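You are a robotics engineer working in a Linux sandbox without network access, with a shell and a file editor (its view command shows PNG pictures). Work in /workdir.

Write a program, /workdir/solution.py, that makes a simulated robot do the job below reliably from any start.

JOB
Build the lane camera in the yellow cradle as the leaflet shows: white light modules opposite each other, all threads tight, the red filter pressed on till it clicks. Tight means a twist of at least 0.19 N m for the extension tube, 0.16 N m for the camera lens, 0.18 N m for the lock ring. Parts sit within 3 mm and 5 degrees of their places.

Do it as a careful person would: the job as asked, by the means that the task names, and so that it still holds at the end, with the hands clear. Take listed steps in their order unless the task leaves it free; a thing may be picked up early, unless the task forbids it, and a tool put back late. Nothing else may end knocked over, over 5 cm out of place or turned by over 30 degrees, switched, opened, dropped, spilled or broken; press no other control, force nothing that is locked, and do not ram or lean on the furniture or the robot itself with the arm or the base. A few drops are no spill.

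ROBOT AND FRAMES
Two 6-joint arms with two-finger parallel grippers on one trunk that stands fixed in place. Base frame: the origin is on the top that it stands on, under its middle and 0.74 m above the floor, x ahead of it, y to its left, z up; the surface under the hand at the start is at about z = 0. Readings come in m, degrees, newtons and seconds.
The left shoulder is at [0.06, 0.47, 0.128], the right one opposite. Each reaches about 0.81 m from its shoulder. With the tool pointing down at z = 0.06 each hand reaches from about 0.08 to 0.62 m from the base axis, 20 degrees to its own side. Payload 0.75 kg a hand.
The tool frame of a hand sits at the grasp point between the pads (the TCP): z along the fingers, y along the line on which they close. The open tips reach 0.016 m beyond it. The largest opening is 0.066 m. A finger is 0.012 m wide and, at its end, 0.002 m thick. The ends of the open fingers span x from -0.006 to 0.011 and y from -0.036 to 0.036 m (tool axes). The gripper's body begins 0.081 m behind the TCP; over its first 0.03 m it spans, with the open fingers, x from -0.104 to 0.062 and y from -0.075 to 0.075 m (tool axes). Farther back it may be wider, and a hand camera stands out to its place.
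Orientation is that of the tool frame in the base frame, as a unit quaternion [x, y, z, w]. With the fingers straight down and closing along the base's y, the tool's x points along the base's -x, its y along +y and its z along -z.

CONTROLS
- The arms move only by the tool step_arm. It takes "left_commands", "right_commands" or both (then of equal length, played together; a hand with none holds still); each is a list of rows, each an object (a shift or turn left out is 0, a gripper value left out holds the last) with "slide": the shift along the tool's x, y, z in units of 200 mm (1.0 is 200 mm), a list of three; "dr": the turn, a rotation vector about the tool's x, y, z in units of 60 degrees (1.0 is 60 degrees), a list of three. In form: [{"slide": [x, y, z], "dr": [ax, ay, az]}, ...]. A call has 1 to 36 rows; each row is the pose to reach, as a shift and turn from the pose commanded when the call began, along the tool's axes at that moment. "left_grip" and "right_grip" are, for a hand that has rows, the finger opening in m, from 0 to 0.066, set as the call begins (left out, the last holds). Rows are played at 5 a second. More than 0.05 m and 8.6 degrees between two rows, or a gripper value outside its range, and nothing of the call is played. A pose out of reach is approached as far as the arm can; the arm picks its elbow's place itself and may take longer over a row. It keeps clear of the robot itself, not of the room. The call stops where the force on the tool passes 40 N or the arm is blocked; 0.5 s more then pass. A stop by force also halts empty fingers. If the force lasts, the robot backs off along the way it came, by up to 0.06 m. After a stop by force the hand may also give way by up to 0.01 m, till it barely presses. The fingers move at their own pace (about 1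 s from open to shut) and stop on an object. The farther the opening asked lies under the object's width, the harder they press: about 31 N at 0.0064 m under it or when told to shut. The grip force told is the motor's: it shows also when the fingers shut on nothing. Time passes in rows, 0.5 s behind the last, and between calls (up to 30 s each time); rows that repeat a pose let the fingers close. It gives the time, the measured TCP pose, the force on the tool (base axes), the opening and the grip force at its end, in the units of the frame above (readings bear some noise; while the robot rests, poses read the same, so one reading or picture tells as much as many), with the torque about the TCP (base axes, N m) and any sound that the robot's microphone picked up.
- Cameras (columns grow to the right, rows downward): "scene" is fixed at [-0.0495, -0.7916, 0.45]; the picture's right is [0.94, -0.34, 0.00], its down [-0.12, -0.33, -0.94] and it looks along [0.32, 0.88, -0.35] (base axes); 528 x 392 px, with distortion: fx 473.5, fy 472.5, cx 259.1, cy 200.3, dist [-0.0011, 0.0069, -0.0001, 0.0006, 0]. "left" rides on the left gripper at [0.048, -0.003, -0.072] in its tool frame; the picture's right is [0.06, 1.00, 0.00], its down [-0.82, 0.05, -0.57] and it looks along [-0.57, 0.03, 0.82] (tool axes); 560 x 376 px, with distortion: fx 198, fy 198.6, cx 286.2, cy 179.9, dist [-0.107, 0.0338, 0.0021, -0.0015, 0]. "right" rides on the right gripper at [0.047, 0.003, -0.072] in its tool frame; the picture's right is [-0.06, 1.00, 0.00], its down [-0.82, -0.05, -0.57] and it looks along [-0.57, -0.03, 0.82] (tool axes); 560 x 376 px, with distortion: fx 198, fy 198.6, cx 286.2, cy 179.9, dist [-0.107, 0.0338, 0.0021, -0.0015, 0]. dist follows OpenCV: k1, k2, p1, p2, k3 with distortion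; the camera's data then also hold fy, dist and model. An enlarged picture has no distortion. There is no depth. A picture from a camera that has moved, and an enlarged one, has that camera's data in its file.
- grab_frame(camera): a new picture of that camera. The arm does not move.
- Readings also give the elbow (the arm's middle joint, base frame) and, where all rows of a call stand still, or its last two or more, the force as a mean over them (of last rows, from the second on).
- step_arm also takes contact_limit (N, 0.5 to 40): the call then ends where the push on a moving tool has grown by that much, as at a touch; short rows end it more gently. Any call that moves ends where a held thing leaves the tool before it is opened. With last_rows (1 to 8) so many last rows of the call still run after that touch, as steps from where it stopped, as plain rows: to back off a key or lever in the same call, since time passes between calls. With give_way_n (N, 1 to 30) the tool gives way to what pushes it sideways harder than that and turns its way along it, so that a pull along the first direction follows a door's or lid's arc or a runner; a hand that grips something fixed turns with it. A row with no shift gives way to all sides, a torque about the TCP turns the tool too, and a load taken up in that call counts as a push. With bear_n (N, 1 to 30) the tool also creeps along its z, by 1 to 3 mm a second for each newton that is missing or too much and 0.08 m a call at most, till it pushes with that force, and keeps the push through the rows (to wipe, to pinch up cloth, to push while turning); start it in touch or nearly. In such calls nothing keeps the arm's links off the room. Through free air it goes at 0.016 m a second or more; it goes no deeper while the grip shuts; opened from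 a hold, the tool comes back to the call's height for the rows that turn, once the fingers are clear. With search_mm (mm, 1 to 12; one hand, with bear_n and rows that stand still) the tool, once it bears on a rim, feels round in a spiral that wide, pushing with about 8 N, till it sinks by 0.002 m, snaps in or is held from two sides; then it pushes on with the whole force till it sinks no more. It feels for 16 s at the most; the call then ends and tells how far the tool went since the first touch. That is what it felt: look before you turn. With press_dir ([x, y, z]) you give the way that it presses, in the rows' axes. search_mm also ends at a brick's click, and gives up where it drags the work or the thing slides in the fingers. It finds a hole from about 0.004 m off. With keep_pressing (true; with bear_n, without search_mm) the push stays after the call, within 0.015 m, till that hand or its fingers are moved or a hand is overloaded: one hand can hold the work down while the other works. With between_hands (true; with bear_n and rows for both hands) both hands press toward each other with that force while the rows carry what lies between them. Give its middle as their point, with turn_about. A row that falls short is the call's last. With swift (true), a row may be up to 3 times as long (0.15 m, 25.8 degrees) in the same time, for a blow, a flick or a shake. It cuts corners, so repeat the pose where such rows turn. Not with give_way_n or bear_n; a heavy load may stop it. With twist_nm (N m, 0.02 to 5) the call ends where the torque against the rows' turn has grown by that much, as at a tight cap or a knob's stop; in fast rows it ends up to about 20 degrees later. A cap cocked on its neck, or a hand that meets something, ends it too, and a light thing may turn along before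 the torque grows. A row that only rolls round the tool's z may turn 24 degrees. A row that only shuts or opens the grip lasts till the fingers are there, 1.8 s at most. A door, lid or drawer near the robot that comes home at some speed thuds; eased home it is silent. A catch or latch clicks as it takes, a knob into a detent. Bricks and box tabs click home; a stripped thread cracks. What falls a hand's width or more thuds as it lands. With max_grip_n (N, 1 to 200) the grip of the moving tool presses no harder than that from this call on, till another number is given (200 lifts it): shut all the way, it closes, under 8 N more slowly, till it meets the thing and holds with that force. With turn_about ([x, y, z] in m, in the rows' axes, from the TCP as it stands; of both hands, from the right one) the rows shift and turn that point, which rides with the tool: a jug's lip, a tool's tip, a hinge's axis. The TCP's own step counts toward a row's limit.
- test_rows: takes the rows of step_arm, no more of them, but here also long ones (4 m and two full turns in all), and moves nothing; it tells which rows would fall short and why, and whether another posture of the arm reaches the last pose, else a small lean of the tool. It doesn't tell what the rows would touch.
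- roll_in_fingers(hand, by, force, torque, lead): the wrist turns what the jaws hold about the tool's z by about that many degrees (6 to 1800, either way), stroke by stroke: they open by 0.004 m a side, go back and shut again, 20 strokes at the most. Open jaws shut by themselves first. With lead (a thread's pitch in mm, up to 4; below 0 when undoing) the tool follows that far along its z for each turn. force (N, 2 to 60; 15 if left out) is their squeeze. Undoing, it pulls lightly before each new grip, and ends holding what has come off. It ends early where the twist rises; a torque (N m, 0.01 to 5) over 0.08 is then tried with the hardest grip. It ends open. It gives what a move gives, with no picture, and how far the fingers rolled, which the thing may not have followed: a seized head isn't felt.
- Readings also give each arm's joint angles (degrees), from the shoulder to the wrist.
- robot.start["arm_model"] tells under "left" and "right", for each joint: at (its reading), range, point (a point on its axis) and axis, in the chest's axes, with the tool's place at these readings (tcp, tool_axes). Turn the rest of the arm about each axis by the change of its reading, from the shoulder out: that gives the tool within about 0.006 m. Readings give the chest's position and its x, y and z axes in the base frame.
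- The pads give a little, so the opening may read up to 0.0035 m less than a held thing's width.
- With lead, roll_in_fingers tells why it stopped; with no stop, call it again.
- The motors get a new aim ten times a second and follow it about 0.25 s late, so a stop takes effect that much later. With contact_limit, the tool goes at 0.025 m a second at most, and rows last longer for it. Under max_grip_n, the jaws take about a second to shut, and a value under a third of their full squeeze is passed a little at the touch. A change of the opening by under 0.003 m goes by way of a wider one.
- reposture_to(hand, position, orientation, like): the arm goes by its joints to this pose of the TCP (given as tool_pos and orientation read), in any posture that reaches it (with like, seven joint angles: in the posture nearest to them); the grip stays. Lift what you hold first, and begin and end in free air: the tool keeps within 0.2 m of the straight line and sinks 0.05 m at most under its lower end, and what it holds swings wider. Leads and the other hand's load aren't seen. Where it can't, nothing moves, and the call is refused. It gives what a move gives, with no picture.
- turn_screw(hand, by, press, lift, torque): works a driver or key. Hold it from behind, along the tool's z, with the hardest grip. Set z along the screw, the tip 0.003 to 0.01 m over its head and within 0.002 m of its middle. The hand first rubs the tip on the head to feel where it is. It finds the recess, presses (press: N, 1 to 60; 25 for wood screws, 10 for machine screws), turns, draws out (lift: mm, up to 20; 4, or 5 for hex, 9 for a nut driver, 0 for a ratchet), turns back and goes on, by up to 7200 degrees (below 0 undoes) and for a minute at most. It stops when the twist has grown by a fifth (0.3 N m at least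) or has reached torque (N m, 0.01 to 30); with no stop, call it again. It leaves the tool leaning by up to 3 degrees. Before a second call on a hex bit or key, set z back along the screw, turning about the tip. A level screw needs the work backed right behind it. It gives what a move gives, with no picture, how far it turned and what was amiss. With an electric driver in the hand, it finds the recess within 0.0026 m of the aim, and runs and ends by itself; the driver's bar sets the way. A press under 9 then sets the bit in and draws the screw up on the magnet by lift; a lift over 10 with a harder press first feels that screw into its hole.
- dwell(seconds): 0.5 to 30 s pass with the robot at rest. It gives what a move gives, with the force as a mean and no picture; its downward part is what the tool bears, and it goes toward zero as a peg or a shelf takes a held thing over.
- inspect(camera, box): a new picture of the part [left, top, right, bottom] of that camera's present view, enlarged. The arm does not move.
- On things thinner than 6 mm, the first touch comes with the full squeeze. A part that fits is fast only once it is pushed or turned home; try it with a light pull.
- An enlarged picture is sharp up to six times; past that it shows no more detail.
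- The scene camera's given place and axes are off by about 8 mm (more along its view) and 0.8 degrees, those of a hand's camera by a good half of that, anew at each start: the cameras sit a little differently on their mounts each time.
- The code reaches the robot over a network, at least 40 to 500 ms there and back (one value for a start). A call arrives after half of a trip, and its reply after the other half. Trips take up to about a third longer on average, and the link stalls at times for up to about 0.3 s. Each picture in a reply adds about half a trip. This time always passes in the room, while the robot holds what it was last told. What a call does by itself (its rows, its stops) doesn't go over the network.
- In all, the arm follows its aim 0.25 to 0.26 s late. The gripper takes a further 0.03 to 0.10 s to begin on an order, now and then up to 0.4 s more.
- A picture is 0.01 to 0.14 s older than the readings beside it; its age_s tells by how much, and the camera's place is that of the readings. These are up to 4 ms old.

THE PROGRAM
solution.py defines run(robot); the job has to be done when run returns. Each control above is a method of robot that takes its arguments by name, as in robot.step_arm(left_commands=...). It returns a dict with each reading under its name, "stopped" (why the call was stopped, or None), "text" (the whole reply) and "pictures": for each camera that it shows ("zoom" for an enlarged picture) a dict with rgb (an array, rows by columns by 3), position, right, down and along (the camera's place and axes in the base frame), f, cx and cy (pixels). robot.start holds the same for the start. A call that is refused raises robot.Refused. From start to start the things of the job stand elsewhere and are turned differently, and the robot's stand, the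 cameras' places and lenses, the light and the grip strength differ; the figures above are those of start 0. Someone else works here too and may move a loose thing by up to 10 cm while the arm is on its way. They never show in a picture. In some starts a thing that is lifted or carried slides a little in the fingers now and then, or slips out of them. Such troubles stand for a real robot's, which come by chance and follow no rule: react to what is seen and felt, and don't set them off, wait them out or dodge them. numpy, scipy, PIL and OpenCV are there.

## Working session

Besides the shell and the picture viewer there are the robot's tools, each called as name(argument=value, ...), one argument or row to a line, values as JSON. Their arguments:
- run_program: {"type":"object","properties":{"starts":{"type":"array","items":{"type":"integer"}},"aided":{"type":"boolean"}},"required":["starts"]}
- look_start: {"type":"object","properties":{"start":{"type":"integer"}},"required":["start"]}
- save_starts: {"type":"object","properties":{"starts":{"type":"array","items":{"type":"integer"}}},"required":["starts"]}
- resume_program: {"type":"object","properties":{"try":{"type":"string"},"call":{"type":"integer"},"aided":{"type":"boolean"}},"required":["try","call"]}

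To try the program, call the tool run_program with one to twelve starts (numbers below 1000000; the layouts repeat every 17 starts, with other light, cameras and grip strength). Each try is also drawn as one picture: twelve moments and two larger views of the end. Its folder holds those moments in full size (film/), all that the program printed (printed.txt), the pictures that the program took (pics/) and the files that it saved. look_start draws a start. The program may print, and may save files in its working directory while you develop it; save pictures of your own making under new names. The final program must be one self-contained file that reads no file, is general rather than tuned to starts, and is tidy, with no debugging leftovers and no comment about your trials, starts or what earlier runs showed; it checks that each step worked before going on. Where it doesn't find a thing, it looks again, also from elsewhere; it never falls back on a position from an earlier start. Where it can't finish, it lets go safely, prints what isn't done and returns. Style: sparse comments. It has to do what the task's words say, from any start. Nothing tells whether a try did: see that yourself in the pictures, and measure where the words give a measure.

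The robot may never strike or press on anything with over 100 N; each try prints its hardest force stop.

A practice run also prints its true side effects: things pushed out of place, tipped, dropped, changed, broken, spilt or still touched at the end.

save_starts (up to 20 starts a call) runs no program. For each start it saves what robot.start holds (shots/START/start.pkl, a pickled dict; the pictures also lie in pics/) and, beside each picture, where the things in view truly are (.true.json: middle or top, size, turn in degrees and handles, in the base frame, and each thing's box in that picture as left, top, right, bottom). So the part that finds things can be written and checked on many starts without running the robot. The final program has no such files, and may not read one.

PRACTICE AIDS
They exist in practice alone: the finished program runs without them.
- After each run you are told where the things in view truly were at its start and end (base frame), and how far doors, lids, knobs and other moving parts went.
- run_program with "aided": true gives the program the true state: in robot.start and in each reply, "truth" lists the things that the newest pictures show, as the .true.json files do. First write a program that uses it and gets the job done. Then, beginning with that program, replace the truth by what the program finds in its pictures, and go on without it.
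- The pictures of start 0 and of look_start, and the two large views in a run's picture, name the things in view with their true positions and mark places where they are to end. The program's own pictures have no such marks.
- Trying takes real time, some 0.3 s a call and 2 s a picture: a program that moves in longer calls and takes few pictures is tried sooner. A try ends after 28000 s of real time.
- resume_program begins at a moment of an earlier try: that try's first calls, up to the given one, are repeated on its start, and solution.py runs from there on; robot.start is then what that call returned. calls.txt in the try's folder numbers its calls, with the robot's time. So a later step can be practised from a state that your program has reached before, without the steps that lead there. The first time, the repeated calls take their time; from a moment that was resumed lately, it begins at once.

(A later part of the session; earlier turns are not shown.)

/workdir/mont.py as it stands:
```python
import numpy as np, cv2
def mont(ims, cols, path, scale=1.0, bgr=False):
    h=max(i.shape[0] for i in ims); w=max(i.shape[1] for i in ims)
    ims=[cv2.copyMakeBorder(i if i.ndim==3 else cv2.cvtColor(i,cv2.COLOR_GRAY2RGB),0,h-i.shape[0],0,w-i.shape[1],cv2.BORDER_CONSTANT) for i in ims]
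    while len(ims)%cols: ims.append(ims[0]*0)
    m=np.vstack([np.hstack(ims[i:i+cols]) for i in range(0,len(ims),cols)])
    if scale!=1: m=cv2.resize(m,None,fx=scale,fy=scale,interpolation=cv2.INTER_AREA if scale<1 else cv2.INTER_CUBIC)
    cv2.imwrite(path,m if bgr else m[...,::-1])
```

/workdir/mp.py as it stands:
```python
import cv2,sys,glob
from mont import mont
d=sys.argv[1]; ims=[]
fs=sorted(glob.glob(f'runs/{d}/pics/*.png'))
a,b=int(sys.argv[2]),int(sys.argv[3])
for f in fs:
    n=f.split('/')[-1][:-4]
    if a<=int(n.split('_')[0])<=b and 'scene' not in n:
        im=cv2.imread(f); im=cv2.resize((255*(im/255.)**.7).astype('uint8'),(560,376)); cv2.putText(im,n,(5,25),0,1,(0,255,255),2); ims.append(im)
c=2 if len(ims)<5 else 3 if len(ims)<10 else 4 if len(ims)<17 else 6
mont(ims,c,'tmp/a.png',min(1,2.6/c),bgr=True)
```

```bash
cd /workdir && ls runs/028_start270/pics | sed -n 1,400p | tr '\n' ' ' | cut -c1-3500; echo; sed -n 1140,1460p solution.py
```

```text
000_left.json 000_left.png 000_right.json 000_right.png 000_scene.json 000_scene.png 005_zoom.json 005_zoom.png 007_zoom.json 007_zoom.png 009_zoom.json 009_zoom.png 012_left.json 012_left.png 013_zoom.json 013_zoom.png 014_zoom.json 014_zoom.png 015_zoom.json 015_zoom.png 016_zoom.json 016_zoom.png 017_zoom.json 017_zoom.png 018_zoom.json 018_zoom.png 019_zoom.json 019_zoom.png 020_zoom.json 020_zoom.png 021_zoom.json 021_zoom.png 022_zoom.json 022_zoom.png 023_zoom.json 023_zoom.png 026_left.json 026_left.png 027_zoom.json 027_zoom.png 028_zoom.json 028_zoom.png 029_zoom.json 029_zoom.png 030_zoom.json 030_zoom.png 031_zoom.json 031_zoom.png 033_left.json 033_left.png 034_zoom.json 034_zoom.png 035_zoom.json 035_zoom.png 038_left.json 038_left.png 039_zoom.json 039_zoom.png 042_left.json 042_left.png 045_left.json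 045_left.png 051_zoom.json 051_zoom.png 053_zoom.json 053_zoom.png 055_zoom.json 055_zoom.png 058_right.json 058_right.png 060_right.json 060_right.png 062_right.json 062_right.png 065_right.json 065_right.png 067_right.json 067_right.png 070_right.json 070_right.png 076_zoom.json 076_zoom.png 078_zoom.json 078_zoom.png 080_zoom.json 080_zoom.png 086_zoom.json 086_zoom.png 088_left.json 088_left.png 089_zoom.json 089_zoom.png 093_zoom.json 093_zoom.png 097_zoom.json 097_zoom.png 107_zoom.json 107_zoom.png 110_zoom.json 110_zoom.png 114_zoom.json 114_zoom.png 116_zoom.json 116_zoom.png 118_zoom.json 118_zoom.png 124_zoom.json 124_zoom.png 130_left.json 130_left.png 131_zoom.json 131_zoom.png 132_zoom.json 132_zoom.png 134_zoom.json 134_zoom.png 137_zoom.json 137_zoom.png 140_zoom.json 140_zoom.png 142_zoom.json 142_zoom.png 145_zoom.json 145_zoom.png 149_zoom.json 149_zoom.png 152_left.json 152_left.png 153_zoom.json 153_zoom.png 158_zoom.json 158_zoom.png 162_zoom.json 162_zoom.png 164_zoom.json 164_zoom.png 168_zoom.json 168_zoom.png 170_zoom.json 170_zoom.png 172_zoom.json 172_zoom.png 178_zoom.json 178_zoom.png 181_left.json 181_left.png 182_zoom.json 182_zoom.png 184_zoom.json 184_zoom.png 187_zoom.json 187_zoom.png 190_zoom.json 190_zoom.png 192_zoom.json 192_zoom.png 238_zoom.json 238_zoom.png 241_zoom.json 241_zoom.png 243_zoom.json 243_zoom.png 245_zoom.json 245_zoom.png 253_zoom.json 253_zoom.png 255_left.json 255_left.png 256_zoom.json 256_zoom.png 261_zoom.json 261_zoom.png 262_zoom.json 262_zoom.png 266_zoom.json 266_zoom.png 268_zoom.json 268_zoom.png 270_zoom.json 270_zoom.png 274_zoom.json 274_zoom.png 275_left.json 275_left.png 276_zoom.json 276_zoom.png 277_left.json 277_left.png 283_left.json 283_left.png 285_left.json 285_left.png 287_left.json 287_left.png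 290_left.json 290_left.png 291_zoom.json 291_zoom.png 294_left.json 294_left.png 296_left.json 296_left.png 298_left.json 298_left.png 300_left.json 300_left.png 301_zoom.json 301_zoom.png 303_left.json 303_left.png 305_left.json 305_left.png 309_right.json 309_right.png 310_zoom.json 310_zoom.png 312_right.json 312_right.png 314_right.json 314_right.png 316_right.json 316_right.png 317_zoom.json 317_zoom.png 318_zoom.json 318_zoom.png 320_right.json 320_right.png 321_zoom.json 321_zoom.png 324_right.json 324_right.png 325_zoom.json 325_zoom.png 327_right.json 327_right.png 328_zoom.json 328_zoom.png 330_right.json 330_right.png 331_zoom.json 331_zoom.png 332_zoom.json 332_zoom.png 333_zoom.json 333_zoom.png 335_right.json 335_right.png 336_zoom.json 336_zoom.png 339_right.json 339_right.png 340_zoom.json 340_zoom.png 343_right.json 343_right.png 346_le

    uv = uv[solid] if solid.sum() > 10 else uv
    return ({name: view.at(mask, uv).mean() for name, mask in masks.items()},
            {name: mask[rim].mean() for name, mask in masks.items()}, view.sees(view.project(X)).mean())


# A colour that each thing shows, and its least share.
TELLTALES = {'cradle': ('yellow', 0.1), 'body': ('blue', 0.15), 'lens': ('dark', 0.35), 'ring': ('yellow', 0.25),
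             'filter': ('red', 0.08), 'red': ('red', 0.12), 'white': ('pale', 0.2)}


def identify(view, masks, outline, S, others, flat, fallen):
    """The thing that best explains what is new within outline: its score, kind, and rough and fitted poses."""
    width = np.linalg.norm(outline[:, None] - outline, axis=2).max()
    p = (outline.min(0) + outline.max(0)) / 2 * [1, 1, 0]
    new = view.hull(outline, 3) & view.clear & ~masks['bare'] & ~masks['part']
    area = view.scale(p) ** -2
    tried = []
    for kind, shape in SHAPES.items():
        colour, least = TELLTALES.get(kind, (None, 0))
        size = shape.radius ** 2
        if shape.radius > 0.8 * width + 0.006 or new.sum() * area < 0.6 * size \
                or colour and (new & masks[colour]).sum() * area < least * size \
                or kind not in PARTS and any(shape is other for other, _ in others):
            continue
        grain = max(MM, shape.radius / 20)
        for poses in rests(kind, p, kind in fallen):
            score, rough = search(view, shape, poses, max(width / 2 - 0.5 * shape.radius, 0) + 0.012, (), grain, new)
            tried.append((score, kind, rough, grain))
    best = (0.0, None, None, None)
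    for _, kind, rough, grain in sorted(tried, key=lambda t: -t[0] * (1 + 8 * SHAPES[t[1]].radius))[:6]:
        prior = S + np.diag(rest_sigma(rough, flat(kind, rough[:3, 3])) ** 2)
        T, _, met = fit(view, SHAPES[kind], rough, rough, prior, others, grain)
        on, rim, whole = appearance(view, masks, SHAPES[kind], T)
        colour, least = TELLTALES.get(kind, ('bare', 0))
        if on[colour] < least or kind in ('white', 'tube') and max(on['red'], on['blue']) > 0.05:
            continue
        plain = not upright(T) and kind in ('white', 'tube')
        apart = (rim['bare'] / 0.85) ** 2 if plain else min(rim['bare'] + rim['part'] + rim['plate'], 1) / 0.6
        score = met * np.prod(np.minimum([(1 - on['bare']) / 0.6, (1 - on['part']) / 0.6, apart, whole / 0.7], 1))
        score *= (1 if upright(T) else 0.9 if lying(T) else 0.8) * (1.35 if kind == 'lens' else 1.25 if kind == 'body' and upright(T) else 1)
        if score > best[0]:
            best = (score, kind, rough, T)
    return best


class Clutter:
    """Whatever else stands on the bench, carved from pictures that show the bare bench past it."""
    CELL, CORNER, COUNT = 0.005, np.array([0.02, -0.66, 0.0]), (140, 265, 60)

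    def __init__(self, sights, known):
        self.grid = grid = np.moveaxis(np.indices(self.COUNT[:2] + (1,)), 0, -1)[:, :, 0] * self.CELL + self.CORNER
        unknown = (self.away(known) > 0.012) & (trunk(grid.reshape(-1, 3)).reshape(self.COUNT[:2]) > 0.03)
        blocked, height = unknown.copy(), np.zeros(self.COUNT[:2])
        for z in np.arange(0, 0.275, 0.01):
            X = grid[blocked] + z * UP
            free, shown = np.zeros((2, len(X)))
            for view, bare in sights:
                uv = view.project(X)
                ok = view.sees(uv) & ((X - view.T[:3, 3]) @ view.T[:3, 2] > 0.05)
                free += ok & view.at(bare, uv)
                shown += ok
            blocked[blocked] = (free < np.where(shown > 3, 2, 1)) & ((shown > 0) | (z < 0.1))
            if z == 0:
                blocked = ndimage.binary_opening(blocked, np.ones((2, 2)))
                footprint = ndimage.binary_closing(np.pad(blocked, 3, 'edge'), np.ones((5, 5)))[3:-3, 3:-3] & unknown
            height[blocked] = z + 0.01
        self.height = self.slope_leaflets(ndimage.maximum_filter(height, 7) * footprint, grid)
        self.erase(known)

    def away(self, known):
        return np.min([known(self.grid.reshape(-1, 3) + z * UP) for z in (0.003, 0.015)], axis=0).reshape(self.COUNT[:2])

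    def erase(self, known):
        """Drop what is no more than known things and their shadows."""
        away = self.away(known)
        taken = (self.height > 0) & (away > 0.01)
        labels, n = ndimage.label(taken & ((away > 0.035) | ndimage.binary_opening(taken, np.ones((4, 4)))))
        self.height *= np.r_[False, ndimage.maximum(away, labels, np.arange(1, n + 1)) > 0.035][labels]
        solid = self.height[..., None] > np.arange(self.COUNT[2]) * self.CELL
        self.gaps = ndimage.distance_transform_edt(~solid) * self.CELL - self.CELL / 2

    def slope_leaflets(self, height, grid):
        """Tall things with a long straight foot that faces the robot are leaflets, which lean back from it."""
        foot = grid[1:][(height[1:] > 0) & (height[:-1] == 0) & (np.abs(grid[1:, :, 0] - 0.48) < 0.12)]
        backs = np.array([rotz(a)[:, 0] for a in np.radians(np.arange(-30, 30.1, 0.5))])
        sloped = height.copy()
        for _ in range(6):
            if len(foot) < 40:
                break
            offsets = backs @ foot.T
            inliers = (np.abs(offsets[:, :, None] - offsets[:, None, :]) < 0.004) & (cdist(foot, foot) < 0.25)
            k, i = np.unravel_index(inliers.sum(2).argmax(), offsets.shape)
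            line = foot[inliers[k, i]]
            line = line[np.argsort(line[:, 1])]
            run = max(np.split(line, np.flatnonzero(np.diff(line[:, 1]) > 0.08) + 1), key=len)
            foot = foot[cdist(foot, run).min(1) > 0.012]
            s, d = (grid - run[0]) @ np.cross(UP, backs[k]), (grid - run.mean(0)) @ backs[k]
            front = (s > -0.03) & (s < np.linalg.norm(run[-1] - run[0]) + 0.03) & (d > -0.01) & (d < 0.1) & (height > 0)
            if len(run) * self.CELL > 0.2 and (height[front] > 0.15).mean() > 0.6:
                sloped[front] = np.minimum(sloped, 2.8 * np.maximum(d, 0.005))[front]
        return sloped

    def __call__(self, X):
        cells = (X - self.CORNER) / self.CELL
        outside = np.linalg.norm(cells - cells.clip(0, np.array(self.COUNT) - 1), axis=1) * self.CELL
        return np.hypot(ndimage.map_coordinates(self.gaps, cells.T, order=1, mode='nearest').clip(0), outside)


YAWS = np.radians(np.arange(0, 360, 15))
# x, y, z, yaw and pitch of the left tool, from which its camera covers its half of the bench.
SURVEY = [(0.25, 0.05, 0.27, -80, 0), (0.30, 0.14, 0.28, -95, 0), (0.28, 0.27, 0.29, -85, 0), (0.30, 0.41, 0.29, -95, 0),
          (0.20, 0.18, 0.22, 10, 0), (0.33, 0.22, 0.22, -170, -8)]
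SECOND_SURVEY = [(0.15, 0.10, 0.24, -20, -12), (0.36, 0.12, 0.22, -10, 5), (0.38, 0.33, 0.24, 0, 10),
                 (0.20, 0.36, 0.22, -160, 0), (0.30, 0.40, 0.27, 75, 10), (0.30, 0.03, 0.17, -90, 10)]


class Bench:
    """The arms and what they know of the things before them."""

    def __init__(self, robot):
        self.robot, self.world = robot, World()
        self.arms = [Arm(robot, side, self.world) for side in ('left', 'right')]
        self.clutter, self.parked, self.wood, self.strange = None, set(), {}, []
        self.least_score, self.least_fingers, self.rng = 0.55, dict.fromkeys(self.arms, 0.75), np.random.default_rng(0)

    def of(self, kind):
        return [item for item in self.world.items if item.kind == kind]

    def missing(self):
        return [item for item in self.world.items if item.lost and 'holder' not in item.kind]

    def room(self, without=(), extra=()):
        solids = [(i.shape, i.T) for i in self.world.known() if i.holder not in self.arms and i not in without]
        return Room(solids + list(extra), [trunk, self.clutter] if self.clutter else [trunk])

    def spare(self, arm, T):
        """The room that the arm would have to spare with its tool at T; less than none if it doesn't reach."""
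        return self.room().gap(arm, arm.posture(T, 0), laden(arm)) if arm.reaches(T) else -1.0

    def travel(self, arm, T):
        q = arm.posture(T, 0)
        if q is None:
            raise Retry('out of reach')
        self.rise_clear(arm, [arm.width])
        corners = route(arm, q, self.room(), 0.0 if arm.held else 0.12)
        self.parked.discard(arm)
        arm.follow(arm.spaced(corners, 0.03))

    def rise_clear(self, arm, widths=(0.0, 0.033, 0.066)):
        """Lift the hand straight up till it is free at these openings."""
        room, way = self.room(), [arm.q]
        while len(way) < 9 and min(room.gap(arm, way[-1], laden(arm, width)) for width in widths) < 0.004:
            way.append(raised(arm, way[-1], arm.pose(way[-1])[2, 3] + 0.015))
        arm.follow(arm.spaced(way[1:], 0.02))

    def park(self, arm):
        if arm not in self.parked:
            places = [down([x, y * arm.shoulder[1], z], 0) for x, y in ((0.24, 0.88), (0.2, 0.7)) for z in (0.24, 0.28)]
            self.travel(arm, max(places, key=lambda T: min(self.spare(arm, T), 0.02)))
            self.parked.add(arm)

    def take_turn(self, arm):
        for other in self.arms:
            if other is not arm:
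                self.park(other)

    def learn(self, arm, view, items=()):
        """Measure the items and every other known thing in the picture. Gives how well each one matches."""
        rest = [i for i in self.world.known() if i not in items and (i.holder is arm or i.holder not in self.arms)
                and np.linalg.norm(i.p - view.T[:3, 3]) < 0.5]
        rest.sort(key=lambda i: -i.shape.radius * (0.5 if 'holder' in i.kind else 1))
        return {item: self.world.see(arm, view, item) for item in list(items) + rest}

    def look(self, arm, items=(), margin=0.0):
        view = arm.look(np.vstack([item.points() for item in items]) if items else None, margin)
        return view, self.learn(arm, view, items)

    def find_at(self, arm, item, poses, sigma, base, need=SEEN):
        """Look for the item at a few poses on base, and take the first unless another matches much better."""
        view = arm.look(np.vstack([base.points()] + [apply(T, item.shape.points) for T in poses]))

        def match(T):
            self.world.assign(item, T, sigma, lever(T[:3, 3] - base.p) @ base.rows())
            return self.world.see(arm, view, item, need=np.inf)
        best = max(poses, key=lambda T: match(T) + 0.1 * (T is poses[0]))
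        item.lost = match(best) < need or self.learn(arm, view, [item, base])[item] < SEEN
        return not item.lost

    def covered(self, view):
        """Masks of the pixels that known holders and other known things cover."""
        masks = {name: np.zeros((view.h, view.w), bool) for name in ('plate', 'part')}
        for item in self.world.known():
            masks['plate' if 'holder' in item.kind else 'part'] |= view.hull(item.points(), 3 * MM * view.scale(item.p) + 1)
        return masks

    def flat(self, kind, p, without=None):
        """Whether a thing at p has the bench to itself: off the holders and the cradle, and after a fall off all else."""
        fallen = self.clutter is not None
        near = [i for i in self.world.known() if i is not without and (fallen or i.kind not in PARTS)]
        reach = max(0.025, fallen * SHAPES[kind].radius)
        return kind not in PARTS or all(i.shape.distance(apply(inv(i.T), p[None] * [1, 1, 0]))[0] > reach for i in near)

    def examine(self, arm, outline):
        """Look closely at something unknown, and take in the missing things that it proves to be."""
        view = arm.look(np.vstack([outline + d for d in ((0.01, 0.01, -0.01), (-0.01, -0.01, 0))]))
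        masks, p = colours(view, self.wood[arm]), outline.mean(0)
        self.strange.append(p)
        while len(self.world.known()) < len(self.world.items):
            S = self.world.doubt(arm, view, frame(p), 0)[1]
            fallen = [item.kind for item in self.missing()] if self.clutter else ['lens']
            masks.update(self.covered(view))
            score, kind, rough, T = identify(view, masks, outline, S, self.world.near(p), self.flat, fallen)
            item = next((i for i in self.of(kind) if i.lost), None)
            if score < self.least_score or item is None:
                return
            self.world.assign(item, rough, rest_sigma(rough, self.flat(kind, rough[:3, 3])))
            doubtful = kind != 'lens' and not upright(T) and unit(view.T[:3, 3] - p)[2] < 0.7
            if doubtful or self.world.see(arm, view, item, T, 0.4) < 0.4:
                item.lost = True
                return

    def scan(self, arm):
        """Take a whole picture; note what has gone from its place and examine what is new."""
        view, met = self.look(arm)
        if arm not in self.wood:
            self.wood[arm] = bench_tint(view)
        masks = colours(view, self.wood[arm])
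        for item in met:
            if item.kind in PARTS and item.holder is None and met[item] < 0.4:
                on, _, whole = appearance(view, masks, item.shape, item.T)
                item.lost = whole > 0.9 and (on['bare'] > 0.85 or not upright(item.T))
        holders = [view.project(i.points()) for i in met if 'holder' in i.kind and met[i] > 0.3
                   and any(m.p.any() and np.hypot(*(m.p - i.p)[:2]) < i.shape.radius + 0.12 for m in self.missing())]
        for uv in blobs(view, {**masks, **self.covered(view)}) + holders:
            view.T = arm.camera()
            outline = view.on_plane(uv, 0.01)
            tried = sum(np.linalg.norm(outline.mean(0) - p) < 0.03 for p in self.strange)
            plate = np.ptp(outline, axis=0).max() > 0.12 and len(self.world.known()) < len(self.world.items)
            if (self.missing() or plate) and tried < 2:
                self.examine(arm, outline)
        return view, masks['bare']

    def visit(self, arm, T):
        """Bring the empty hand to T, if there is room for it there. Tells whether it went."""
        q = arm.posture(T)
        if q is None or self.room().gap(arm, q, hand_cloud(0.066)) < 0.012:
            return False
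        self.take_turn(arm)
        self.travel(arm, T)
        if not arm.calibrated:
            arm.find_fingers(self.least_fingers[arm])
            self.least_fingers[arm] -= 0.07
        if arm.width < 0.06:
            arm.grip(0.066, 2)
        return True

    def study(self, item):
        """Tell how a small part has come to rest, by looking at it aslant from two sides."""
        p = apply(item.T, item.shape.middle) * [1, 1, 0]
        flat = self.flat(item.kind, p, item)
        p[2] = 0 if flat else max(item.points()[:, 2].min(), 0)
        axes = [UP, -UP] + [rotz(bearing(item.T[:3, 2]) + k * np.pi / 4)[:, 0] for k in range(8)]
        poses, scores, sides = [resting(item.kind, p, axis) for axis in axes], np.zeros(len(axes)), []
        for arm in sorted(self.arms, key=lambda a: a in self.parked):
            for yaw in sorted(YAWS[::2], key=lambda a: abs(wrap(a - bearing(-arm.pose()[:3, 0])))):
                places = [down(p + rotz(yaw) @ offset, yaw) for offset in ([-0.11, 0, 0.08], [-0.14, 0, 0.14])]
                fresh = len(sides) < 2 and all(abs(wrap(yaw - side, np.pi)) > 1 for side in sides)
                if not fresh or not any(self.visit(arm, T) for T in places):
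                    continue
                view, others = arm.look(item.points(), 0.015), self.world.near(p, item)
                S = self.world.doubt(arm, view, frame(p), 0)[1]
                found = [locate(view, item.shape, T, S + np.diag(rest_sigma(T, flat, 4) ** 2), others)[0] for T in poses]
                scores += [support(view, item.shape, T, others) for T in found]
                best = scores.argmax()
                self.world.assign(item, poses[best], rest_sigma(poses[best], flat))
                self.world.see(arm, view, item, found[best], 0.3)
                sides.append(yaw)

    def survey(self, poses, wanted):
        """Scan from the poses with each arm in turn while wanted() holds. Gives the pictures, for a map of the bench."""
        sights = []
        self.strange.clear()
        for arm in sorted(self.arms, key=lambda a: a in self.parked):
            side = np.sign(arm.shoulder[1])
            for x, y, z, yaw, pitch in poses:
                T = down([x, side * y, z], side * np.radians(yaw), np.radians(pitch))
                if wanted() and self.visit(arm, T):
                    sights.append((arm, arm.q, *self.scan(arm)))
        return sights

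    def explore(self):
        sights = self.survey(SURVEY, lambda: True) + self.survey(SECOND_SURVEY, self.missing)
        for arm, q, view, _ in sights:
            view.T = arm.pose(q) @ arm.mount()
        self.clutter = Clutter([(view, ndimage.binary_opening(bare, np.ones((5, 5)))) for _, _, view, bare in sights],
                               self.room().aside)

    def seek(self, item):
        """Look for a thing round the place where it was last known to be, and then everywhere."""
        p, twist = item.p, self.rng.uniform(-0.4, 0.4)
        for turn in twist + np.radians([0, 90, 180, -90]) if p.any() else ():
            self.strange.clear()
            for arm in sorted(self.arms, key=lambda a: np.linalg.norm(a.shoulder - p) + 0.15 * (a in self.parked)):
                outward = unit((p - arm.shoulder) * [1, 1, 0])
                places = [p * [1, 1, 0] - back * outward + z * UP for back in np.arange(0, 0.2, 0.04) for z in (0.22, 0.28)]
                if item.lost and any(self.visit(arm, down(at, bearing(outward) + turn)) for at in places):
                    self.scan(arm)
                    break
            self.least_score = max(self.least_score - 0.03 * item.lost, 0.45)
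        for poses in (SURVEY, SECOND_SURVEY):
            self.survey(poses + self.rng.uniform(-1, 1, np.shape(poses)) * [0.02, 0.02, 0.02, 25, 0], lambda: item.lost)
        self.least_score = 0.5 if item.lost else 0.55
        self.clutter.erase(Room([(i.shape, i.T) for i in self.world.known()], [trunk]).aside)


Hold = namedtuple('Hold', 'cost arm angles')
TIPPING = (-45, -40, 45, 51)  # pitches towards a lying part's foot, from which the hand can stand it up
SLIDING = spread((1.5, 0.15, 1.5), (0.5, 3, 0.7))  # how a part may move in the fingers between two looks


def thinned(points, apart, count):
```

```bash
cd /workdir && sed -n 1460,2095p solution.py
```

```text
def thinned(points, apart, count):
    """The first few of the points that keep apart from each other."""
    kept = []
    for p in points:
        if len(kept) < count and all(np.linalg.norm(p - k) > apart for k in kept):
            kept.append(p)
    return kept


class Hands(Bench):
    """Taking parts up and setting them down."""

    def __init__(self, robot):
        super().__init__(robot)
        self.bad_holds = []

    def has_failed(self, arm, T):
        return any(a is arm and (np.abs(diff(T, bad)) < spread(15, (10, 10, 40))).all() for a, bad in self.bad_holds)

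    def holds(self, kind, T, room, pitches, arms=None):
        """The best way for each arm and pitch to take hold of a part at T, best first."""
        found, yaws, leans = [], YAWS, [0]
        if kind == 'body' and upright(T):
            yaws = bearing(T[:3, 0]) + np.arange(4) * np.pi / 2
        elif kind != 'body' and lying(T):
            leans = np.radians([0, 8, -8, 16, -16, 23, -23])
        for pitch in np.radians(pitches):
            if lying(T):
                yaws = bearing(T[:3, 2]) + np.array([np.pi * (pitch > 0)] if pitches is TIPPING else [0, np.pi])
            for arm in arms or self.arms:
                poses = {(yaw, pitch, lean): hold_pose(kind, T, yaw, pitch, lean) for yaw in yaws for lean in leans}
                poses = {angles: pose for angles, pose in poses.items() if not self.has_failed(arm, pose)}
                way = stance(arm, poses, kind, room, headroom(kind, T))
                found += [Hold(way[0], arm, way[1])] if way else []
        return sorted(found, key=lambda h: h.cost)

    def spots(self, item, room, takers):
        """Free places on the bench for the part, the roomiest within the takers' reach first."""
        X = np.array([(x, y, 0) for x in np.arange(0.1, 0.5, 0.015) for y in np.arange(-0.36, 0.46, 0.015)])
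        size = np.linalg.norm(item.shape.points[:, :2], axis=1).max() if upright(item.T) else item.shape.radius + 0.005
        free = room.aside(X + 0.008 * UP) - size
        tall = room.aside(X + 0.115 * UP)
        reach = np.min([np.linalg.norm((X - arm.shoulder)[:, :2], axis=1) for arm in takers], axis=0)
        cost = 4 * np.exp(-free / 0.015) + 4 * np.exp((0.06 - tall) / 0.025) + np.exp((reach - 0.56) / 0.015) \
            + np.exp((0.3 - reach) / 0.02) + np.linalg.norm(X - item.p, axis=1)
        order = np.argsort(cost)
        return X[order[(free[order] > 0.015) & (reach[order] < 0.585)]]

    def sight(self, arm, item, sigma, also=()):
        """Measure a part that may have shifted by sigma, or by more on a second look. Tells whether it was seen."""
        need = 0.62 if item.kind in COLOURS + ('filter',) and upright(item.T) and item is not arm.held else SEEN
        for wider in (1, 2.5):
            self.world.loosen(item, wider * sigma)
            view, met = self.look(arm, [item, *also], 0.008 * (wider - 1))
            if item is arm.held and item.kind in COLOURS:
                self.check_swing(arm, view)
            if met[item] >= need:
                return True
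        return False

    def check_swing(self, arm, view):
        """See whether the held module has swung far round between the pads, and if so, note how it hangs now."""
        item, tool = arm.held, arm.pose()
        pads, others = tool @ frame([0.003, 0, 0.012]), self.world.near(item.p, item)
        S = both(tool[:3, :3]) @ np.diag(np.square(2 * SLIDING)) @ both(tool[:3, :3]).T
        starts = [pads @ frame(R=expm([0, a, 0])) @ inv(pads) @ item.T for a in np.radians([-60, -40, -20, 20, 40, 60])]
        best = max((locate(view, item.shape, T, S, others)[0] for T in starts), key=lambda T: support(view, item.shape, T, others))
        now, before = (support(view, item.shape, T, others) for T in (best, item.T))
        if now > max(before, 0) + 8 and best[:3, 2] @ item.T[:3, 2] < np.cos(np.radians(15)):
            self.world.assign(item, inv(tool) @ best, 2 * SLIDING, holder=arm)
            raise Retry(f'the {PARTS[item.kind].name} has swung round in the fingers')

    def reach_for(self, item, hold):
        """Bring the open fingers round the part."""
        arm, kind, name = hold.arm, item.kind, PARTS[item.kind].name
        rise = headroom(kind, item.T)

        def goal(height=0.0):
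            return frame(height * UP) @ hold_pose(kind, item.T, *hold.angles)

        def check(sigma):
            if not self.sight(arm, item, sigma):
                item.lost = True
                raise Retry(f'the {name} is not where it was')
        self.take_turn(arm)
        self.rise_clear(arm)
        arm.grip(opening(kind), max_grip_n=200)
        self.travel(arm, goal(rise + 0.03 * (self.spare(arm, goal(rise + 0.03)) > 0)))
        check(spread((4, 4, 2), 4) if lying(item.T) else spread((4, 4, 0.3), (0.3, 0.3, 5)))
        if not stance(arm, {0: goal()}, kind, self.room([item]), rise, 0.8 * MM):
            raise Retry(f'the {name} needs another hold')
        for height in (rise, 0.008):
            arm.settle(goal(height), tries=1)
            check(spread((0.7, 0.7, 0.1), 0.2))
        if np.linalg.norm(arm.settle(goal(), 0.8 * MM)[:3]) > 4 * MM:
            raise Retry(f'the hand does not get to the {name}')

    def take(self, arm, item):
        """Shut the fingers on the part between them."""
        self.close_on(arm, item.kind, 200)
        local = inv(arm.pose()) @ item.T
        local[1, 3] -= apply(local, PARTS[item.kind].waist * MM * UP)[1]
        self.world.assign(item, local, spread((1, 0.3, 0.5), 0.7), holder=arm)
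        arm.held = item

    def pick(self, item, hold):
        arm = hold.arm
        try:
            self.reach_for(item, hold)
            self.take(arm, item)
        except Retry:
            if not item.lost:
                self.bad_holds.append((arm, hold_pose(item.kind, item.T, *hold.angles)))
            raise
        item.turned, item.clicked = 0.0, False
        arm.shift((0.02 + (PARTS[item.kind].entry * MM if item.p[2] > 0.05 else 0)) * UP)
        self.check_hold(arm)

    def close_on(self, arm, kind, force):
        arm.grip(0.0, 3, max_grip_n=force)
        if not -5 < arm.width / MM - 2 * PARTS[kind].half < 2.5:
            arm.grip(opening(kind), 2, max_grip_n=200)
            raise Retry(f'the fingers did not close on the {PARTS[kind].name}')

    def check_hold(self, arm, also=()):
        """See how the part sits in the fingers now."""
        if not self.sight(arm, arm.held, SLIDING, also):
            raise Retry(f'the {PARTS[arm.held.kind].name} has shifted in the fingers')

    def release(self, arm):
        item, arm.held = arm.held, None
        self.world.assign(item, item.T, spread(0.5, (0.7, 0.7, 2)), item.rows())
        arm.grip(opening(item.kind), 3, max_grip_n=200)

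    def set_down(self, arm, foot, yaw, axis=UP, sure=True):
        item = arm.held
        height = 0.02 if sure else 0.05
        self.travel(arm, carry_pose(item.local, foot + height * UP, yaw, axis))
        self.look(arm)
        if self.sight(arm, item, SLIDING):
            height = 0.006
            arm.settle(carry_pose(item.local, foot + height * UP, yaw, axis), 2 * MM, 2)
        arm.lower(height)
        self.release(arm)
        arm.shift(headroom(item.kind, item.T) * UP)
        self.world.assign(item, item.T, spread((1, 1, 0.5), 1), item.rows())
        item.lost = not (self.sight(arm, item, spread((1.5, 1.5, 0.5), 2)) and sure)

    def put_aside(self, arm):
        """Set what the hand holds down on the nearest free place; square if that can be, or else as it hangs."""
        item, room = arm.held, self.room()
        sure = self.sight(arm, item, SLIDING)
        axis = unit(item.T[:3, 2] * ([1, 1, 0] if lying(item.T) else UP))
        spots = thinned(self.spots(item, room, [arm]), 0.03, 40)
        for spot in spots if abs(item.local[1, 2]) < 0.3 else ():
            foot = resting(item.kind, spot, axis)[:3, 3]
            way = stance(arm, {yaw: carry_pose(item.local, foot, yaw, axis) for yaw in YAWS}, item.kind, room, 0.04)
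            if way:
                return self.set_down(arm, foot, way[1], axis, sure)
        for spot in spots:
            foot = spot + (item.p[2] - item.points()[:, 2].min()) * UP
            for turn in sorted(wrap(YAWS), key=abs):
                yaw, axis = bearing(-arm.pose()[:3, 0]) + turn, rotz(turn) @ item.T[:3, 2]
                if all(self.spare(arm, carry_pose(item.local, foot + z * UP, yaw, axis)) > 0.012 for z in (0.05, 0.025)):
                    return self.set_down(arm, foot, yaw, axis, False)
        raise Impossible(f'there is no room to put the {PARTS[item.kind].name} down')

    def relocate(self, item, takers, later=None):
        """Stand the part upright where one of the takers can lift it straight, in the room as it will be later."""
        kind, room = item.kind, self.room([item])
        later = later or room
        rise, spots = headroom(kind, np.eye(4)), self.spots(item, later, takers)
        pitches = (0, 15, 30, 45, -15, -30, -45) if upright(item.T) else TIPPING if lying(item.T) else ()

        def place_for(arm, local):
            near = np.linalg.norm((spots - arm.shoulder)[:, :2], axis=1) < 0.585 + 0.19 * abs(local[0, 2])
            for lean in (0, 0.14) if kind in SMALL and pitches is TIPPING else (0,):
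                axes = {yaw: unit(UP - lean * local[0, 2] * rotz(yaw)[:, 0]) for yaw in YAWS}
                for spot in thinned(spots[near], 0.03, 16):
                    way = stance(arm, {yaw: carry_pose(local, spot, yaw, axes[yaw]) for yaw in YAWS}, kind, room, rise)
                    if way and self.holds(kind, frame(spot, rotz(way[1])), later, [0], takers):
                        return spot, way[1], axes[way[1]]
        for hold in self.holds(kind, item.T, room, pitches):
            planned = place_for(hold.arm, inv(hold_pose(kind, item.T, *hold.angles)) @ item.T)
            if planned:
                self.pick(item, hold)
                self.set_down(hold.arm, *place_for(hold.arm, item.local) or planned)
                if pitches is TIPPING and kind in SMALL and not item.lost:
                    self.study(item)
                return
        if upright(item.T):
            raise Impossible(f'there is no room to hand the {PARTS[kind].name} over')
        self.lay_ready(item, room)

    def lay_ready(self, item, room):
        """Lay a part that lies or is upside down where, and turned so that, a hand can tip it onto its foot."""
        kind = item.kind
        for hold in self.holds(kind, item.T, room, (0, 20, -20, 35, -35, 50) if lying(item.T) else TIPPING):
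            local, options = inv(hold_pose(kind, item.T, *hold.angles)) @ item.T, []
            for spot in thinned(self.spots(item, room, [hold.arm]), 0.05, 10):
                for heading in YAWS[::2]:
                    T, yaw = resting(kind, spot, rotz(heading)[:, 0]), heading + np.pi * (local[0, 2] > 0)
                    way = stance(hold.arm, {0: carry_pose(local, T[:3, 3], yaw, T[:3, 2])}, kind, room, 0.04)
                    after = way and self.holds(kind, T, room, TIPPING)
                    if after:
                        options.append((way[0] + after[0].cost + 2 / len(after), T[:3, 3], yaw, T[:3, 2]))
                if len(options) > 5:
                    break
            if options:
                self.pick(item, hold)
                return self.set_down(hold.arm, *cheapest(options)[1:])
        raise Impossible(f'there is no room to stand the {PARTS[kind].name} up')


TIME_LIMIT = 3000


class Job(Hands):
    """Building the camera, part by part."""

    def __init__(self, robot):
        super().__init__(robot)
        self.pockets, self.done, self.unfound = {}, [], set()

    def seat(self, kind, pocket=None):
        """Where the part belongs, by what is known of the part under it."""
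        part = PARTS[kind]
        x, y = (0, 0) if pocket is None else POCKETS[pocket]
        return self.of(part.base)[0].T @ frame(np.array([x, y, part.seat]) * MM)

    def misfit(self, item, pocket):
        """How far the part is beside and above its seat in mm, and its tilt in degrees."""
        T = inv(self.seat(item.kind, pocket)) @ item.T
        return np.hypot(*T[:2, 3]) / MM, T[2, 3] / MM, np.degrees(np.arccos(min(T[2, 2], 1)))

    def stands(self, item, pocket):
        """Whether a loose part is in its seat, but for being screwed or pressed home."""
        fast, (beside, above, tilt) = PARTS[item.kind].fast, self.misfit(item, pocket)
        if fast:
            return beside < 6 if item.clicked or item.turned > THREAD / 2 else beside < 3 and above < fast + 4 and tilt < 8
        return beside < 2.5 and abs(above) < 3 and tilt < 4.5

    def open_pockets(self, kind):
        if kind not in COLOURS:
            return [None]
        whites = [k for k, colour in self.pockets.items() if colour == 'white']
        if kind == 'white' and whites:
            return [(whites[0] + 3) % 6]
        return [k for k in range(6) if k not in self.pockets]

    def fittings(self, kind, room):
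        """For each arm that can, the best way to fit the part: {arm: (cost, (yaw, pocket))}."""
        poses, rise = {}, max(PARTS[kind].entry * MM + 0.012, headroom(kind, np.eye(4)))
        for pocket in self.open_pockets(kind):
            T, yaws = self.seat(kind, pocket), YAWS
            if kind == 'body':
                yaws = bearing(T[:3, 0]) + np.arange(4) * np.pi / 2
            elif pocket is not None:
                yaws = bearing(T[:3, 0]) + pocket * np.pi / 3 + np.array([0, np.pi])
            poses.update({(yaw, pocket): hold_pose(kind, T, yaw) for yaw in yaws})
        ways = {arm: stance(arm, poses, kind, room, rise) for arm in self.arms}
        return {arm: way for arm, way in ways.items() if way}

    def make_room(self):
        """Move what the growing stack would bar the hands from."""
        if self.of('cradle')[0].lost:
            self.unfound.clear()
            raise Retry('the cradle is not to be seen')
        places, stack = {'cradle': self.of('cradle')[0].T}, []
        top = down(apply(places['cradle'], 0.19 * UP), 0)
        takers = [arm for arm in self.arms if arm.stretch(top) < 0.6] or self.arms
        for kind, part in PARTS.items():
            gone = [item for k in places for item in self.of(k) if k in PARTS]
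            for item in self.of(kind) if stack else ():
                if not item.lost and upright(item.T) and np.hypot(*(item.p - top[:3, 3])[:2]) < 0.2:
                    now, later = ((self.holds(kind, item.T, room, (0, 15, -15, 30, -30)) + [Hold(9, None, None)])[0].cost
                                  for room in (self.room([item]), self.room([item] + gone, stack)))
                    if later > max(now + 0.5, 1.2):
                        with suppress(Impossible):
                            self.relocate(item, takers, self.room([item], stack))
            places[kind] = places[part.base] @ frame(part.seat * MM * UP)
            stack.append((SHAPES[kind], places[kind]))
< truncated lines 283-335 >
... spread(0, (0, 0, 4)))
        raise Retry(f'the {part.name} does not go in')

    def slide(self, arm, pocket):
        """Lower the held part till it bears. Tells whether it went in."""
        item = arm.held
        part = PARTS[item.kind]
        left, stalls = self.misfit(item, pocket)[1], 0
        for _ in range(5):
            arm.lower((left - part.fast) * MM)
            before, left = left, self.misfit(item, pocket)[1]
            stalls += before - left < 5
            if left < part.fast + 2.5 or stalls == 2:
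                break
        self.sight(arm, item, SLIDING, [self.of(part.base)[0]])
        beside, left, _ = self.misfit(item, pocket)
        return item.clicked or beside < 4 and -5 < left < max(part.fast + 4, part.entry - 4)

    def draw_out(self, arm, pocket):
        """Lift the held part straight off its seat, if it is on it."""
        beside, above, _ = self.misfit(arm.held, pocket)
        rise = PARTS[arm.held.kind].entry + 8 - above
        if beside < 15 and rise > 0:
            arm.shift(rise * MM * UP, step=0.004)

    def twist(self, arm, item, span, angle, force, torque, step=12):
        """One stroke of the wrist on a threaded part. Tells whether the twist has reached torque."""
        kind, sense = item.kind, arm.sense()
        first, last = span[::int(np.sign(angle))]
        if (last - arm.q[5]) * sense * np.sign(angle) < np.radians(40):
            arm.roll((first - arm.q[5]) * sense, np.radians(22))
        T = self.seat(kind) @ frame(PARTS[kind].fast * np.clip(1 - item.turned / THREAD, 0, 1) * MM * UP)
        if np.linalg.norm(arm.settle(hold_pose(kind, T, bearing(-arm.pose()[:3, 0])), 1.2 * MM, 2, False)[:3]) > 5 * MM:
            raise Retry(f'the hand does not get round the {PARTS[kind].name}')
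        self.close_on(arm, kind, force)
        before = arm.q[5]
        try:
            return arm.roll(min(angle, (last - before) * sense, key=abs), np.radians(step), twist_nm=torque)
        finally:
            item.turned += (arm.q[5] - before) * sense
            arm.grip(opening(kind) + 0.01, 2, max_grip_n=200)

    def run_down(self, arm, item, span):
        """Turn the part lightly till it meets its seat; if it binds too early, back it off and begin anew."""
        binds = restarts = 0
        for _ in range(60):
            binds = binds + 1 if self.twist(arm, item, span, 2 * np.pi, 15, 0.08 + 0.03 * binds) else 0
            if binds and item.turned > 0.6 * THREAD:
                return True
            if item.turned > 2.5 * THREAD or binds == restarts == 2:
                break
            if binds == 2:
                for _ in range(6):
                    if item.turned > -1:
                        self.twist(arm, item, span, -2 - item.turned, 200, 0.4)
                item.turned, binds, restarts = 0.0, 0, restarts + 1
        return False

    def screw(self, arm, item, yaw):
        """Run the thread down, and tighten it till it holds the twist without yielding further."""
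        span = self.stroke(arm, hold_pose(item.kind, self.seat(item.kind), yaw))
        if not self.run_down(arm, item, span):
            if item.turned > 2.5 * THREAD:
                self.take(arm, item)
            raise Retry(f'the thread of the {PARTS[item.kind].name} does not take')
        margin, holds = 1.5, 0
        for _ in range(12):
            before = item.turned
            stopped = self.twist(arm, item, span, np.radians(36), 200, margin * TIGHT[item.kind], 2)
            holds = holds + 1 if stopped else 0
            if holds > 3 or holds > 1 and item.turned - before < np.radians(7):
                return
            if not stopped:
                margin = max(margin - 0.1, 1.15)
                if not self.run_down(arm, item, span):
                    break
        raise Retry(f'the {PARTS[item.kind].name} does not get tight')

    def stroke(self, arm, T):
        """The readings of the last joint between which the hand can turn at T, in the order that tightens."""
        q = arm.solve(T)[0]
        room = self.room([i for i in self.world.known() if np.hypot(*(i.p - T[:3, 3])[:2]) < 0.045])
        ends = []
        for way in (-arm.sense(), arm.sense()):
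            end = q[5]
            while way * end < np.radians(145) and room.gap(arm, np.r_[q[:5], end + way * 0.15], hand_cloud(0.066)) > 0:
                end += way * 0.15
            ends.append(end)
        if abs(ends[1] - ends[0]) < np.radians(60):
            raise Retry('the hand has no room to turn')
        return ends

    def press(self, arm, item):
        """Press the held filter on till it clicks, and let go."""
        try:
            for force in (6, 10, 15, 20):
                if not item.clicked:
                    arm.play([arm.q] * 10, bear_n=force)
        finally:
            self.release(arm)
        if not item.clicked:
            raise Retry('the filter does not click')

    def check_seat(self, arm, item, pocket, above=0.0):
        """See where the part has come to rest: so far above its seat, or else where the hand left it."""
        base, seat = self.of(PARTS[item.kind].base)[0], self.seat(item.kind, pocket)
        self.world.loosen(base, spread(0, (0, 0, 3 * (pocket is not None))))
        seat = seat @ frame(above * MM * UP, rotz(bearing((inv(seat) @ item.T)[:3, 0])))
        poses = [seat, item.T]
        if not any(self.find_at(arm, item, poses, k * spread(0.6, (1, 1, 2)), base) for k in (1, 3)):
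            raise Retry(f'the {PARTS[item.kind].name} is not on its seat')
        if not self.stands(item, pocket):
            raise Retry(f'the {PARTS[item.kind].name} sits askew')

    def place(self, kind):
        """Get a part of this kind into its seat with a hand round it. Gives part, hand, the hand's yaw and pocket."""
        for item in self.of(kind):
            for pocket in self.open_pockets(kind):
                if not item.fitted and not item.lost and self.stands(item, pocket):
                    hold = (self.holds(kind, item.T, self.room([item]), [0]) + [None])[0]
                    if hold is None:
                        raise Impossible(f'no hand reaches the {PARTS[kind].name} in its seat')
                    self.reach_for(item, hold)
                    if kind == 'filter':
                        self.take(hold.arm, item)
                    return item, hold.arm, hold.angles[0], pocket
        arm, yaw, pocket = self.fetch(kind)
        item = arm.held
        self.insert(arm, yaw, pocket)
        if kind != 'filter':
            self.release(arm)
        return item, arm, yaw, pocket

    def fit_part(self, kind):
        part = PARTS[kind]
        item, arm, yaw, pocket = self.place(kind)
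        if kind in TIGHT:
            self.check_seat(arm, item, pocket, part.fast * (item.turned < THREAD / 2))
            self.screw(arm, item, yaw)
        elif kind == 'filter':
            self.press(arm, item)
        arm.shift(min(headroom(kind, item.T), 0.04) * UP)
        self.check_seat(arm, item, pocket)
        base = self.of(part.base)[0]
        local = inv(base.T) @ self.seat(kind, pocket)
        local[:3, :3] = rotz(bearing((inv(base.T) @ item.T)[:3, 0]))
        self.world.assign(item, local, spread((part.play, part.play, 0.15), (0.1, 0.1, 1.5)), holder=base)
        self.pockets[pocket] = kind

    def seek_on_stack(self, item):
        """Look whether a part that got lost over its seat has come to rest in it or on its rim."""
        part, base, seat = PARTS[item.kind], self.of(PARTS[item.kind].base)[0], self.seat(item.kind)
        if np.hypot(*(item.p - seat[:3, 3])[:2]) > 0.04 or not (base.fitted or base.kind == 'cradle'):
            return
        spin, last = rotz(bearing((inv(seat) @ item.T)[:3, 0])), item.T
        poses = [seat @ frame(z * MM * UP, spin) for z in sorted({0, part.fast, part.entry})]
        for hold in self.holds(item.kind, seat, self.room(), [0]):
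            if item.lost and self.visit(hold.arm, frame((part.entry * MM + 0.04) * UP) @ hold_pose(item.kind, seat, *hold.angles)):
                any(self.find_at(hold.arm, item, poses, k * spread(0.7, (1.5, 1.5, 5)), base, 0.55) for k in (1, 3))
        if item.lost:
            item.local = last

    def study_housing(self, lost):
        """See how the housing stands, and look all round it for those of the lost modules that fell near it."""
        housing = self.of('housing')[0]
        lost = [item for item in lost if item.kind in COLOURS and np.hypot(*(item.p - housing.p)[:2]) < 0.09]
        for pocket in (0, 2, 4, 5, 3, 1):
            seat = self.seat('red', pocket)
            for _, arm, angles in sorted(self.holds('red', seat, self.room(), [0]), key=lambda h: h.arm in self.parked):
                if self.visit(arm, frame(0.05 * UP) @ hold_pose('red', seat, *angles)):
                    view = self.look(arm, [housing], 0.005)[0]
                    self.find_spin(arm, view, housing)
                    if all([not item.lost or self.find_module(view, item) for item in lost]):
                        return
                    break

    def find_spin(self, arm, view, housing):
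        """The housing spins at a touch; its pockets and the modules in them tell how far it has."""
        local, parts = housing.local, [i for i in self.world.known() if housing in (i, i.holder)]

        def match(spin):
            housing.local = local @ frame(R=rotz(spin))
            return sum(support(view, i.shape, i.T, self.world.near(i.p, i)) for i in parts) - 8 * abs(spin)
        match(max(np.radians(np.arange(-100, 101)), key=match))
        self.world.loosen(housing, spread(0, (0, 0, 1)))
        self.learn(arm, view, [housing])

    def find_module(self, view, item):
        """Look for a module in, across or beside the pockets of the housing. Tells whether it is there."""
        shape, S, found = item.shape, np.diag(spread(4, 12) ** 2), []
        others = self.world.near(self.seat(item.kind)[:3, 3])
        for seat in (self.seat(item.kind, pocket) for pocket in range(6)):
            poses = [seat @ frame(0.0155 * UP, rotz(a) @ expm([0, tilt, 0])) @ frame(-shape.middle)
                     for tilt in np.radians([30, 50, 65, 90]) for a in YAWS]
            rough = sorted((search(view, shape, [T], 0.018, others) for T in poses), key=lambda result: -result[0])
            found += [locate(view, shape, T, S, others)[0] for _, T in rough[:12]] + [locate(view, shape, seat, S / 25, others)[0]]
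        for known in self.world.known():
            found = [T for T in found if known.kind not in COLOURS or np.linalg.norm((T - known.T)[:3] @ [*shape.middle, 1]) > 0.016]
        scores = [support(view, shape, T, others) for T in found]
        if max(scores, default=0) > 11:
            self.world.assign(item, found[np.argmax(scores)], spread(2, 3))
        return not item.lost

    def pluck(self, item):
        """Take a module that has tumbled on the housing as it lies, to be put down on the bench."""
        housing = self.of('housing')[0]

        def goal(yaw, height=0.0):
            middle = apply(item.T, item.shape.middle)
            return hold_pose(item.kind, frame(np.r_[middle[:2], housing.p[2] + 0.004 + height]), yaw)
        yaws = bearing(goal(0)[:3, 3] - housing.p) + np.radians([0, 15, -15, 180, 165, 195])
        ways = [(stance(arm, {yaw: goal(yaw) for yaw in yaws}, item.kind, self.room([item]), 0.035), arm) for arm in self.arms]
        best = cheapest((*way, arm) for way, arm in ways if way)
        if not best:
            raise Impossible(f'no hand gets to the {PARTS[item.kind].name} on the housing')
        _, yaw, arm = best
        self.take_turn(arm)
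        self.travel(arm, goal(yaw, 0.035))
        arm.grip(0.04, 2, max_grip_n=200)
        self.sight(arm, item, spread(1, 2), [housing])
        arm.settle(goal(yaw, 0.02), tries=1)
        arm.settle(goal(yaw), MM, 2)
        arm.grip(0.0, 3, max_grip_n=15)
        if arm.width < 0.012:
            item.lost = True
            return arm.grip(0.04, 2, max_grip_n=200)
        self.world.assign(item, inv(arm.pose()) @ item.T, spread(2, 8), holder=arm)
        arm.held = item
        arm.shift(0.03 * UP, step=0.004)

    def empty(self, arm):
        if arm.held and arm.held.clicked:
            self.release(arm)
        elif arm.held:
            for pocket in self.open_pockets(arm.held.kind):
                self.draw_out(arm, pocket)
            self.put_aside(arm)

    def recover(self, troubled):
        """Empty the hands and find what has gone missing."""
        for arm in self.arms:
            self.empty(arm)
        lost = [item for item in self.missing() if item not in self.unfound]
        if troubled and self.of('housing')[0].fitted and 'cover' not in self.done:
            self.study_housing(lost)
        for item in lost:
            if item.lost and item.kind in PARTS and item.kind not in COLOURS and item.p.any():
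                self.seek_on_stack(item)
            if item.lost:
                self.seek(item)
            if not item.lost and item.kind in SMALL and item.p[2] < 0.05:
                self.study(item)
        self.unfound = set(self.missing())

    def persist(self, action, *args):
        """Do a step; begin it again after a mishap, and look afresh at the loose parts before calling it impossible."""
        dead_ends = 0
        for attempt in range(10):
            if max(arm.reply['clock'] for arm in self.arms) > TIME_LIMIT:
                raise Impossible('it has taken too long')
            try:
                self.recover(attempt > 0)
                return action(*args)
            except (Retry, self.robot.Refused) as trouble:
                print('Trying again:', trouble)
            except Impossible as trouble:
                dead_ends += 1
                if dead_ends > 2:
                    raise
                print('Looking again:', trouble)
                self.bad_holds.clear()
                for item in self.world.known():
                    item.lost = item.kind in args and item.holder is None and item.p[2] < 0.04
        raise Impossible('repeated tries have failed')

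    def build(self):
        self.explore()
        self.persist(self.make_room)
        for kind in ORDER:
            self.persist(self.fit_part, kind)
            self.done.append(kind)

    def finish(self):
        for arm in self.arms:
            for _ in range(3):
                try:
                    self.empty(arm)
                    self.park(arm)
                    break
                except (Retry, Impossible, self.robot.Refused) as trouble:
                    print('While clearing the hands:', trouble)


def run(robot):
    job = Job(robot)
    try:
        job.build()
    except (Impossible, Retry, robot.Refused) as trouble:
        print(f'Giving up: {trouble}. Not fitted:', ', '.join(PARTS[kind].name for kind in ORDER[len(job.done):]))
    else:
        print('The camera is built.')
    job.finish()
```

```bash
cd /workdir && python3 mp.py 028_start270 238 291 && ls runs/028_start270/film && sed -n 1742,1796p solution.py
```

```text
00_0s.png
01_39s.png
02_98s.png
03_138s.png
04_226s.png
05_317s.png
06_510s.png
07_701s.png
08_872s.png
09_1025s.png
10_1267s.png
11_1472s.png

    def fetch(self, kind):
        """Take up a part of this kind with a hand that can fit it. Gives the hand, its yaw and the pocket."""
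        for _ in range(6):
            loose = [i for i in self.of(kind) if not i.fitted and not i.lost]
            loose = [i for i in loose if i.p[2] > 0.05] or loose
            if not loose:
                self.unfound.clear()
                raise Retry(f'no {PARTS[kind].name} is to be seen')
            if kind in COLOURS and loose[0].p[2] > 0.05 and loose[0].T[2, 2] < np.cos(np.radians(15)):
                self.pluck(loose[0])
                raise Retry(f'the {PARTS[kind].name} had tumbled on the housing')
            ways = self.fittings(kind, self.room(loose))
            if not ways:
                raise Impossible(f'no hand reaches the place of the {PARTS[kind].name}')
            best = cheapest((h.cost + ways[h.arm][0] + 0.3 * (h.arm in self.parked), item, h) for item in loose
                            if upright(item.T) for h in self.holds(kind, item.T, self.room([item]), [0], list(ways)))
            if best:
                self.pick(*best[1:])
                return best[2].arm, *ways[best[2].arm][1]
            self.relocate(max(loose, key=lambda i: i.T[2, 2]), list(ways))
        raise Retry(f'the {PARTS[kind].name} is still out of reach')

    def insert(self, arm, yaw, pocket):
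        """Bring the held part over its seat and slide it in as far as it goes by itself."""
        item = arm.held
        part = PARTS[item.kind]
        base, entry = self.of(part.base)[0], part.entry * MM

        def goal(rise, aside=(0, 0)):
            T, heading = self.seat(item.kind, pocket), yaw
            if item.kind == 'body':
                heading += wrap(bearing(T[:3, 0]) - bearing((carry_pose(item.local, UP, yaw) @ item.local)[:3, 0]), np.pi / 2)
            return carry_pose(item.local, apply(T, np.r_[aside, rise]), heading, T[:3, 2])
        self.travel(arm, goal(entry + (0.025 if self.spare(arm, goal(entry + 0.025)) > 0 else 0.012)))
        for under in self.world.known():
            if under.fitted:
                spin = 8 if under.kind == 'housing' and pocket is not None else 1.5
                self.world.loosen(under, spread(np.r_[1, 1, 0] * PARTS[under.kind].play, (0.03, 0.03, spin)))
        self.world.loosen(item, SLIDING)
        self.look(arm)
        self.check_hold(arm, [base])
        arm.settle(goal(entry + 0.008), tries=1)
        for aside in np.array([(0, 0), (0, 0), (1, 0), (-0.5, 0.87), (-0.5, -0.87)]) * 0.8 * MM:
            self.check_hold(arm, [base])
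            arm.settle(goal(entry + 0.003, aside), 0.5 * MM, 2)
            self.check_hold(arm, [base])
            arm.settle(goal(entry + 0.003, aside), 0.45 * MM, 5, again=False)
            if self.slide(arm, pocket):
                return
            self.draw_out(arm, pocket)
            if pocket is not None:
                self.world.loosen(base, spread(0, (0, 0, 4)))
        raise Retry(f'the {part.name} does not go in')
```

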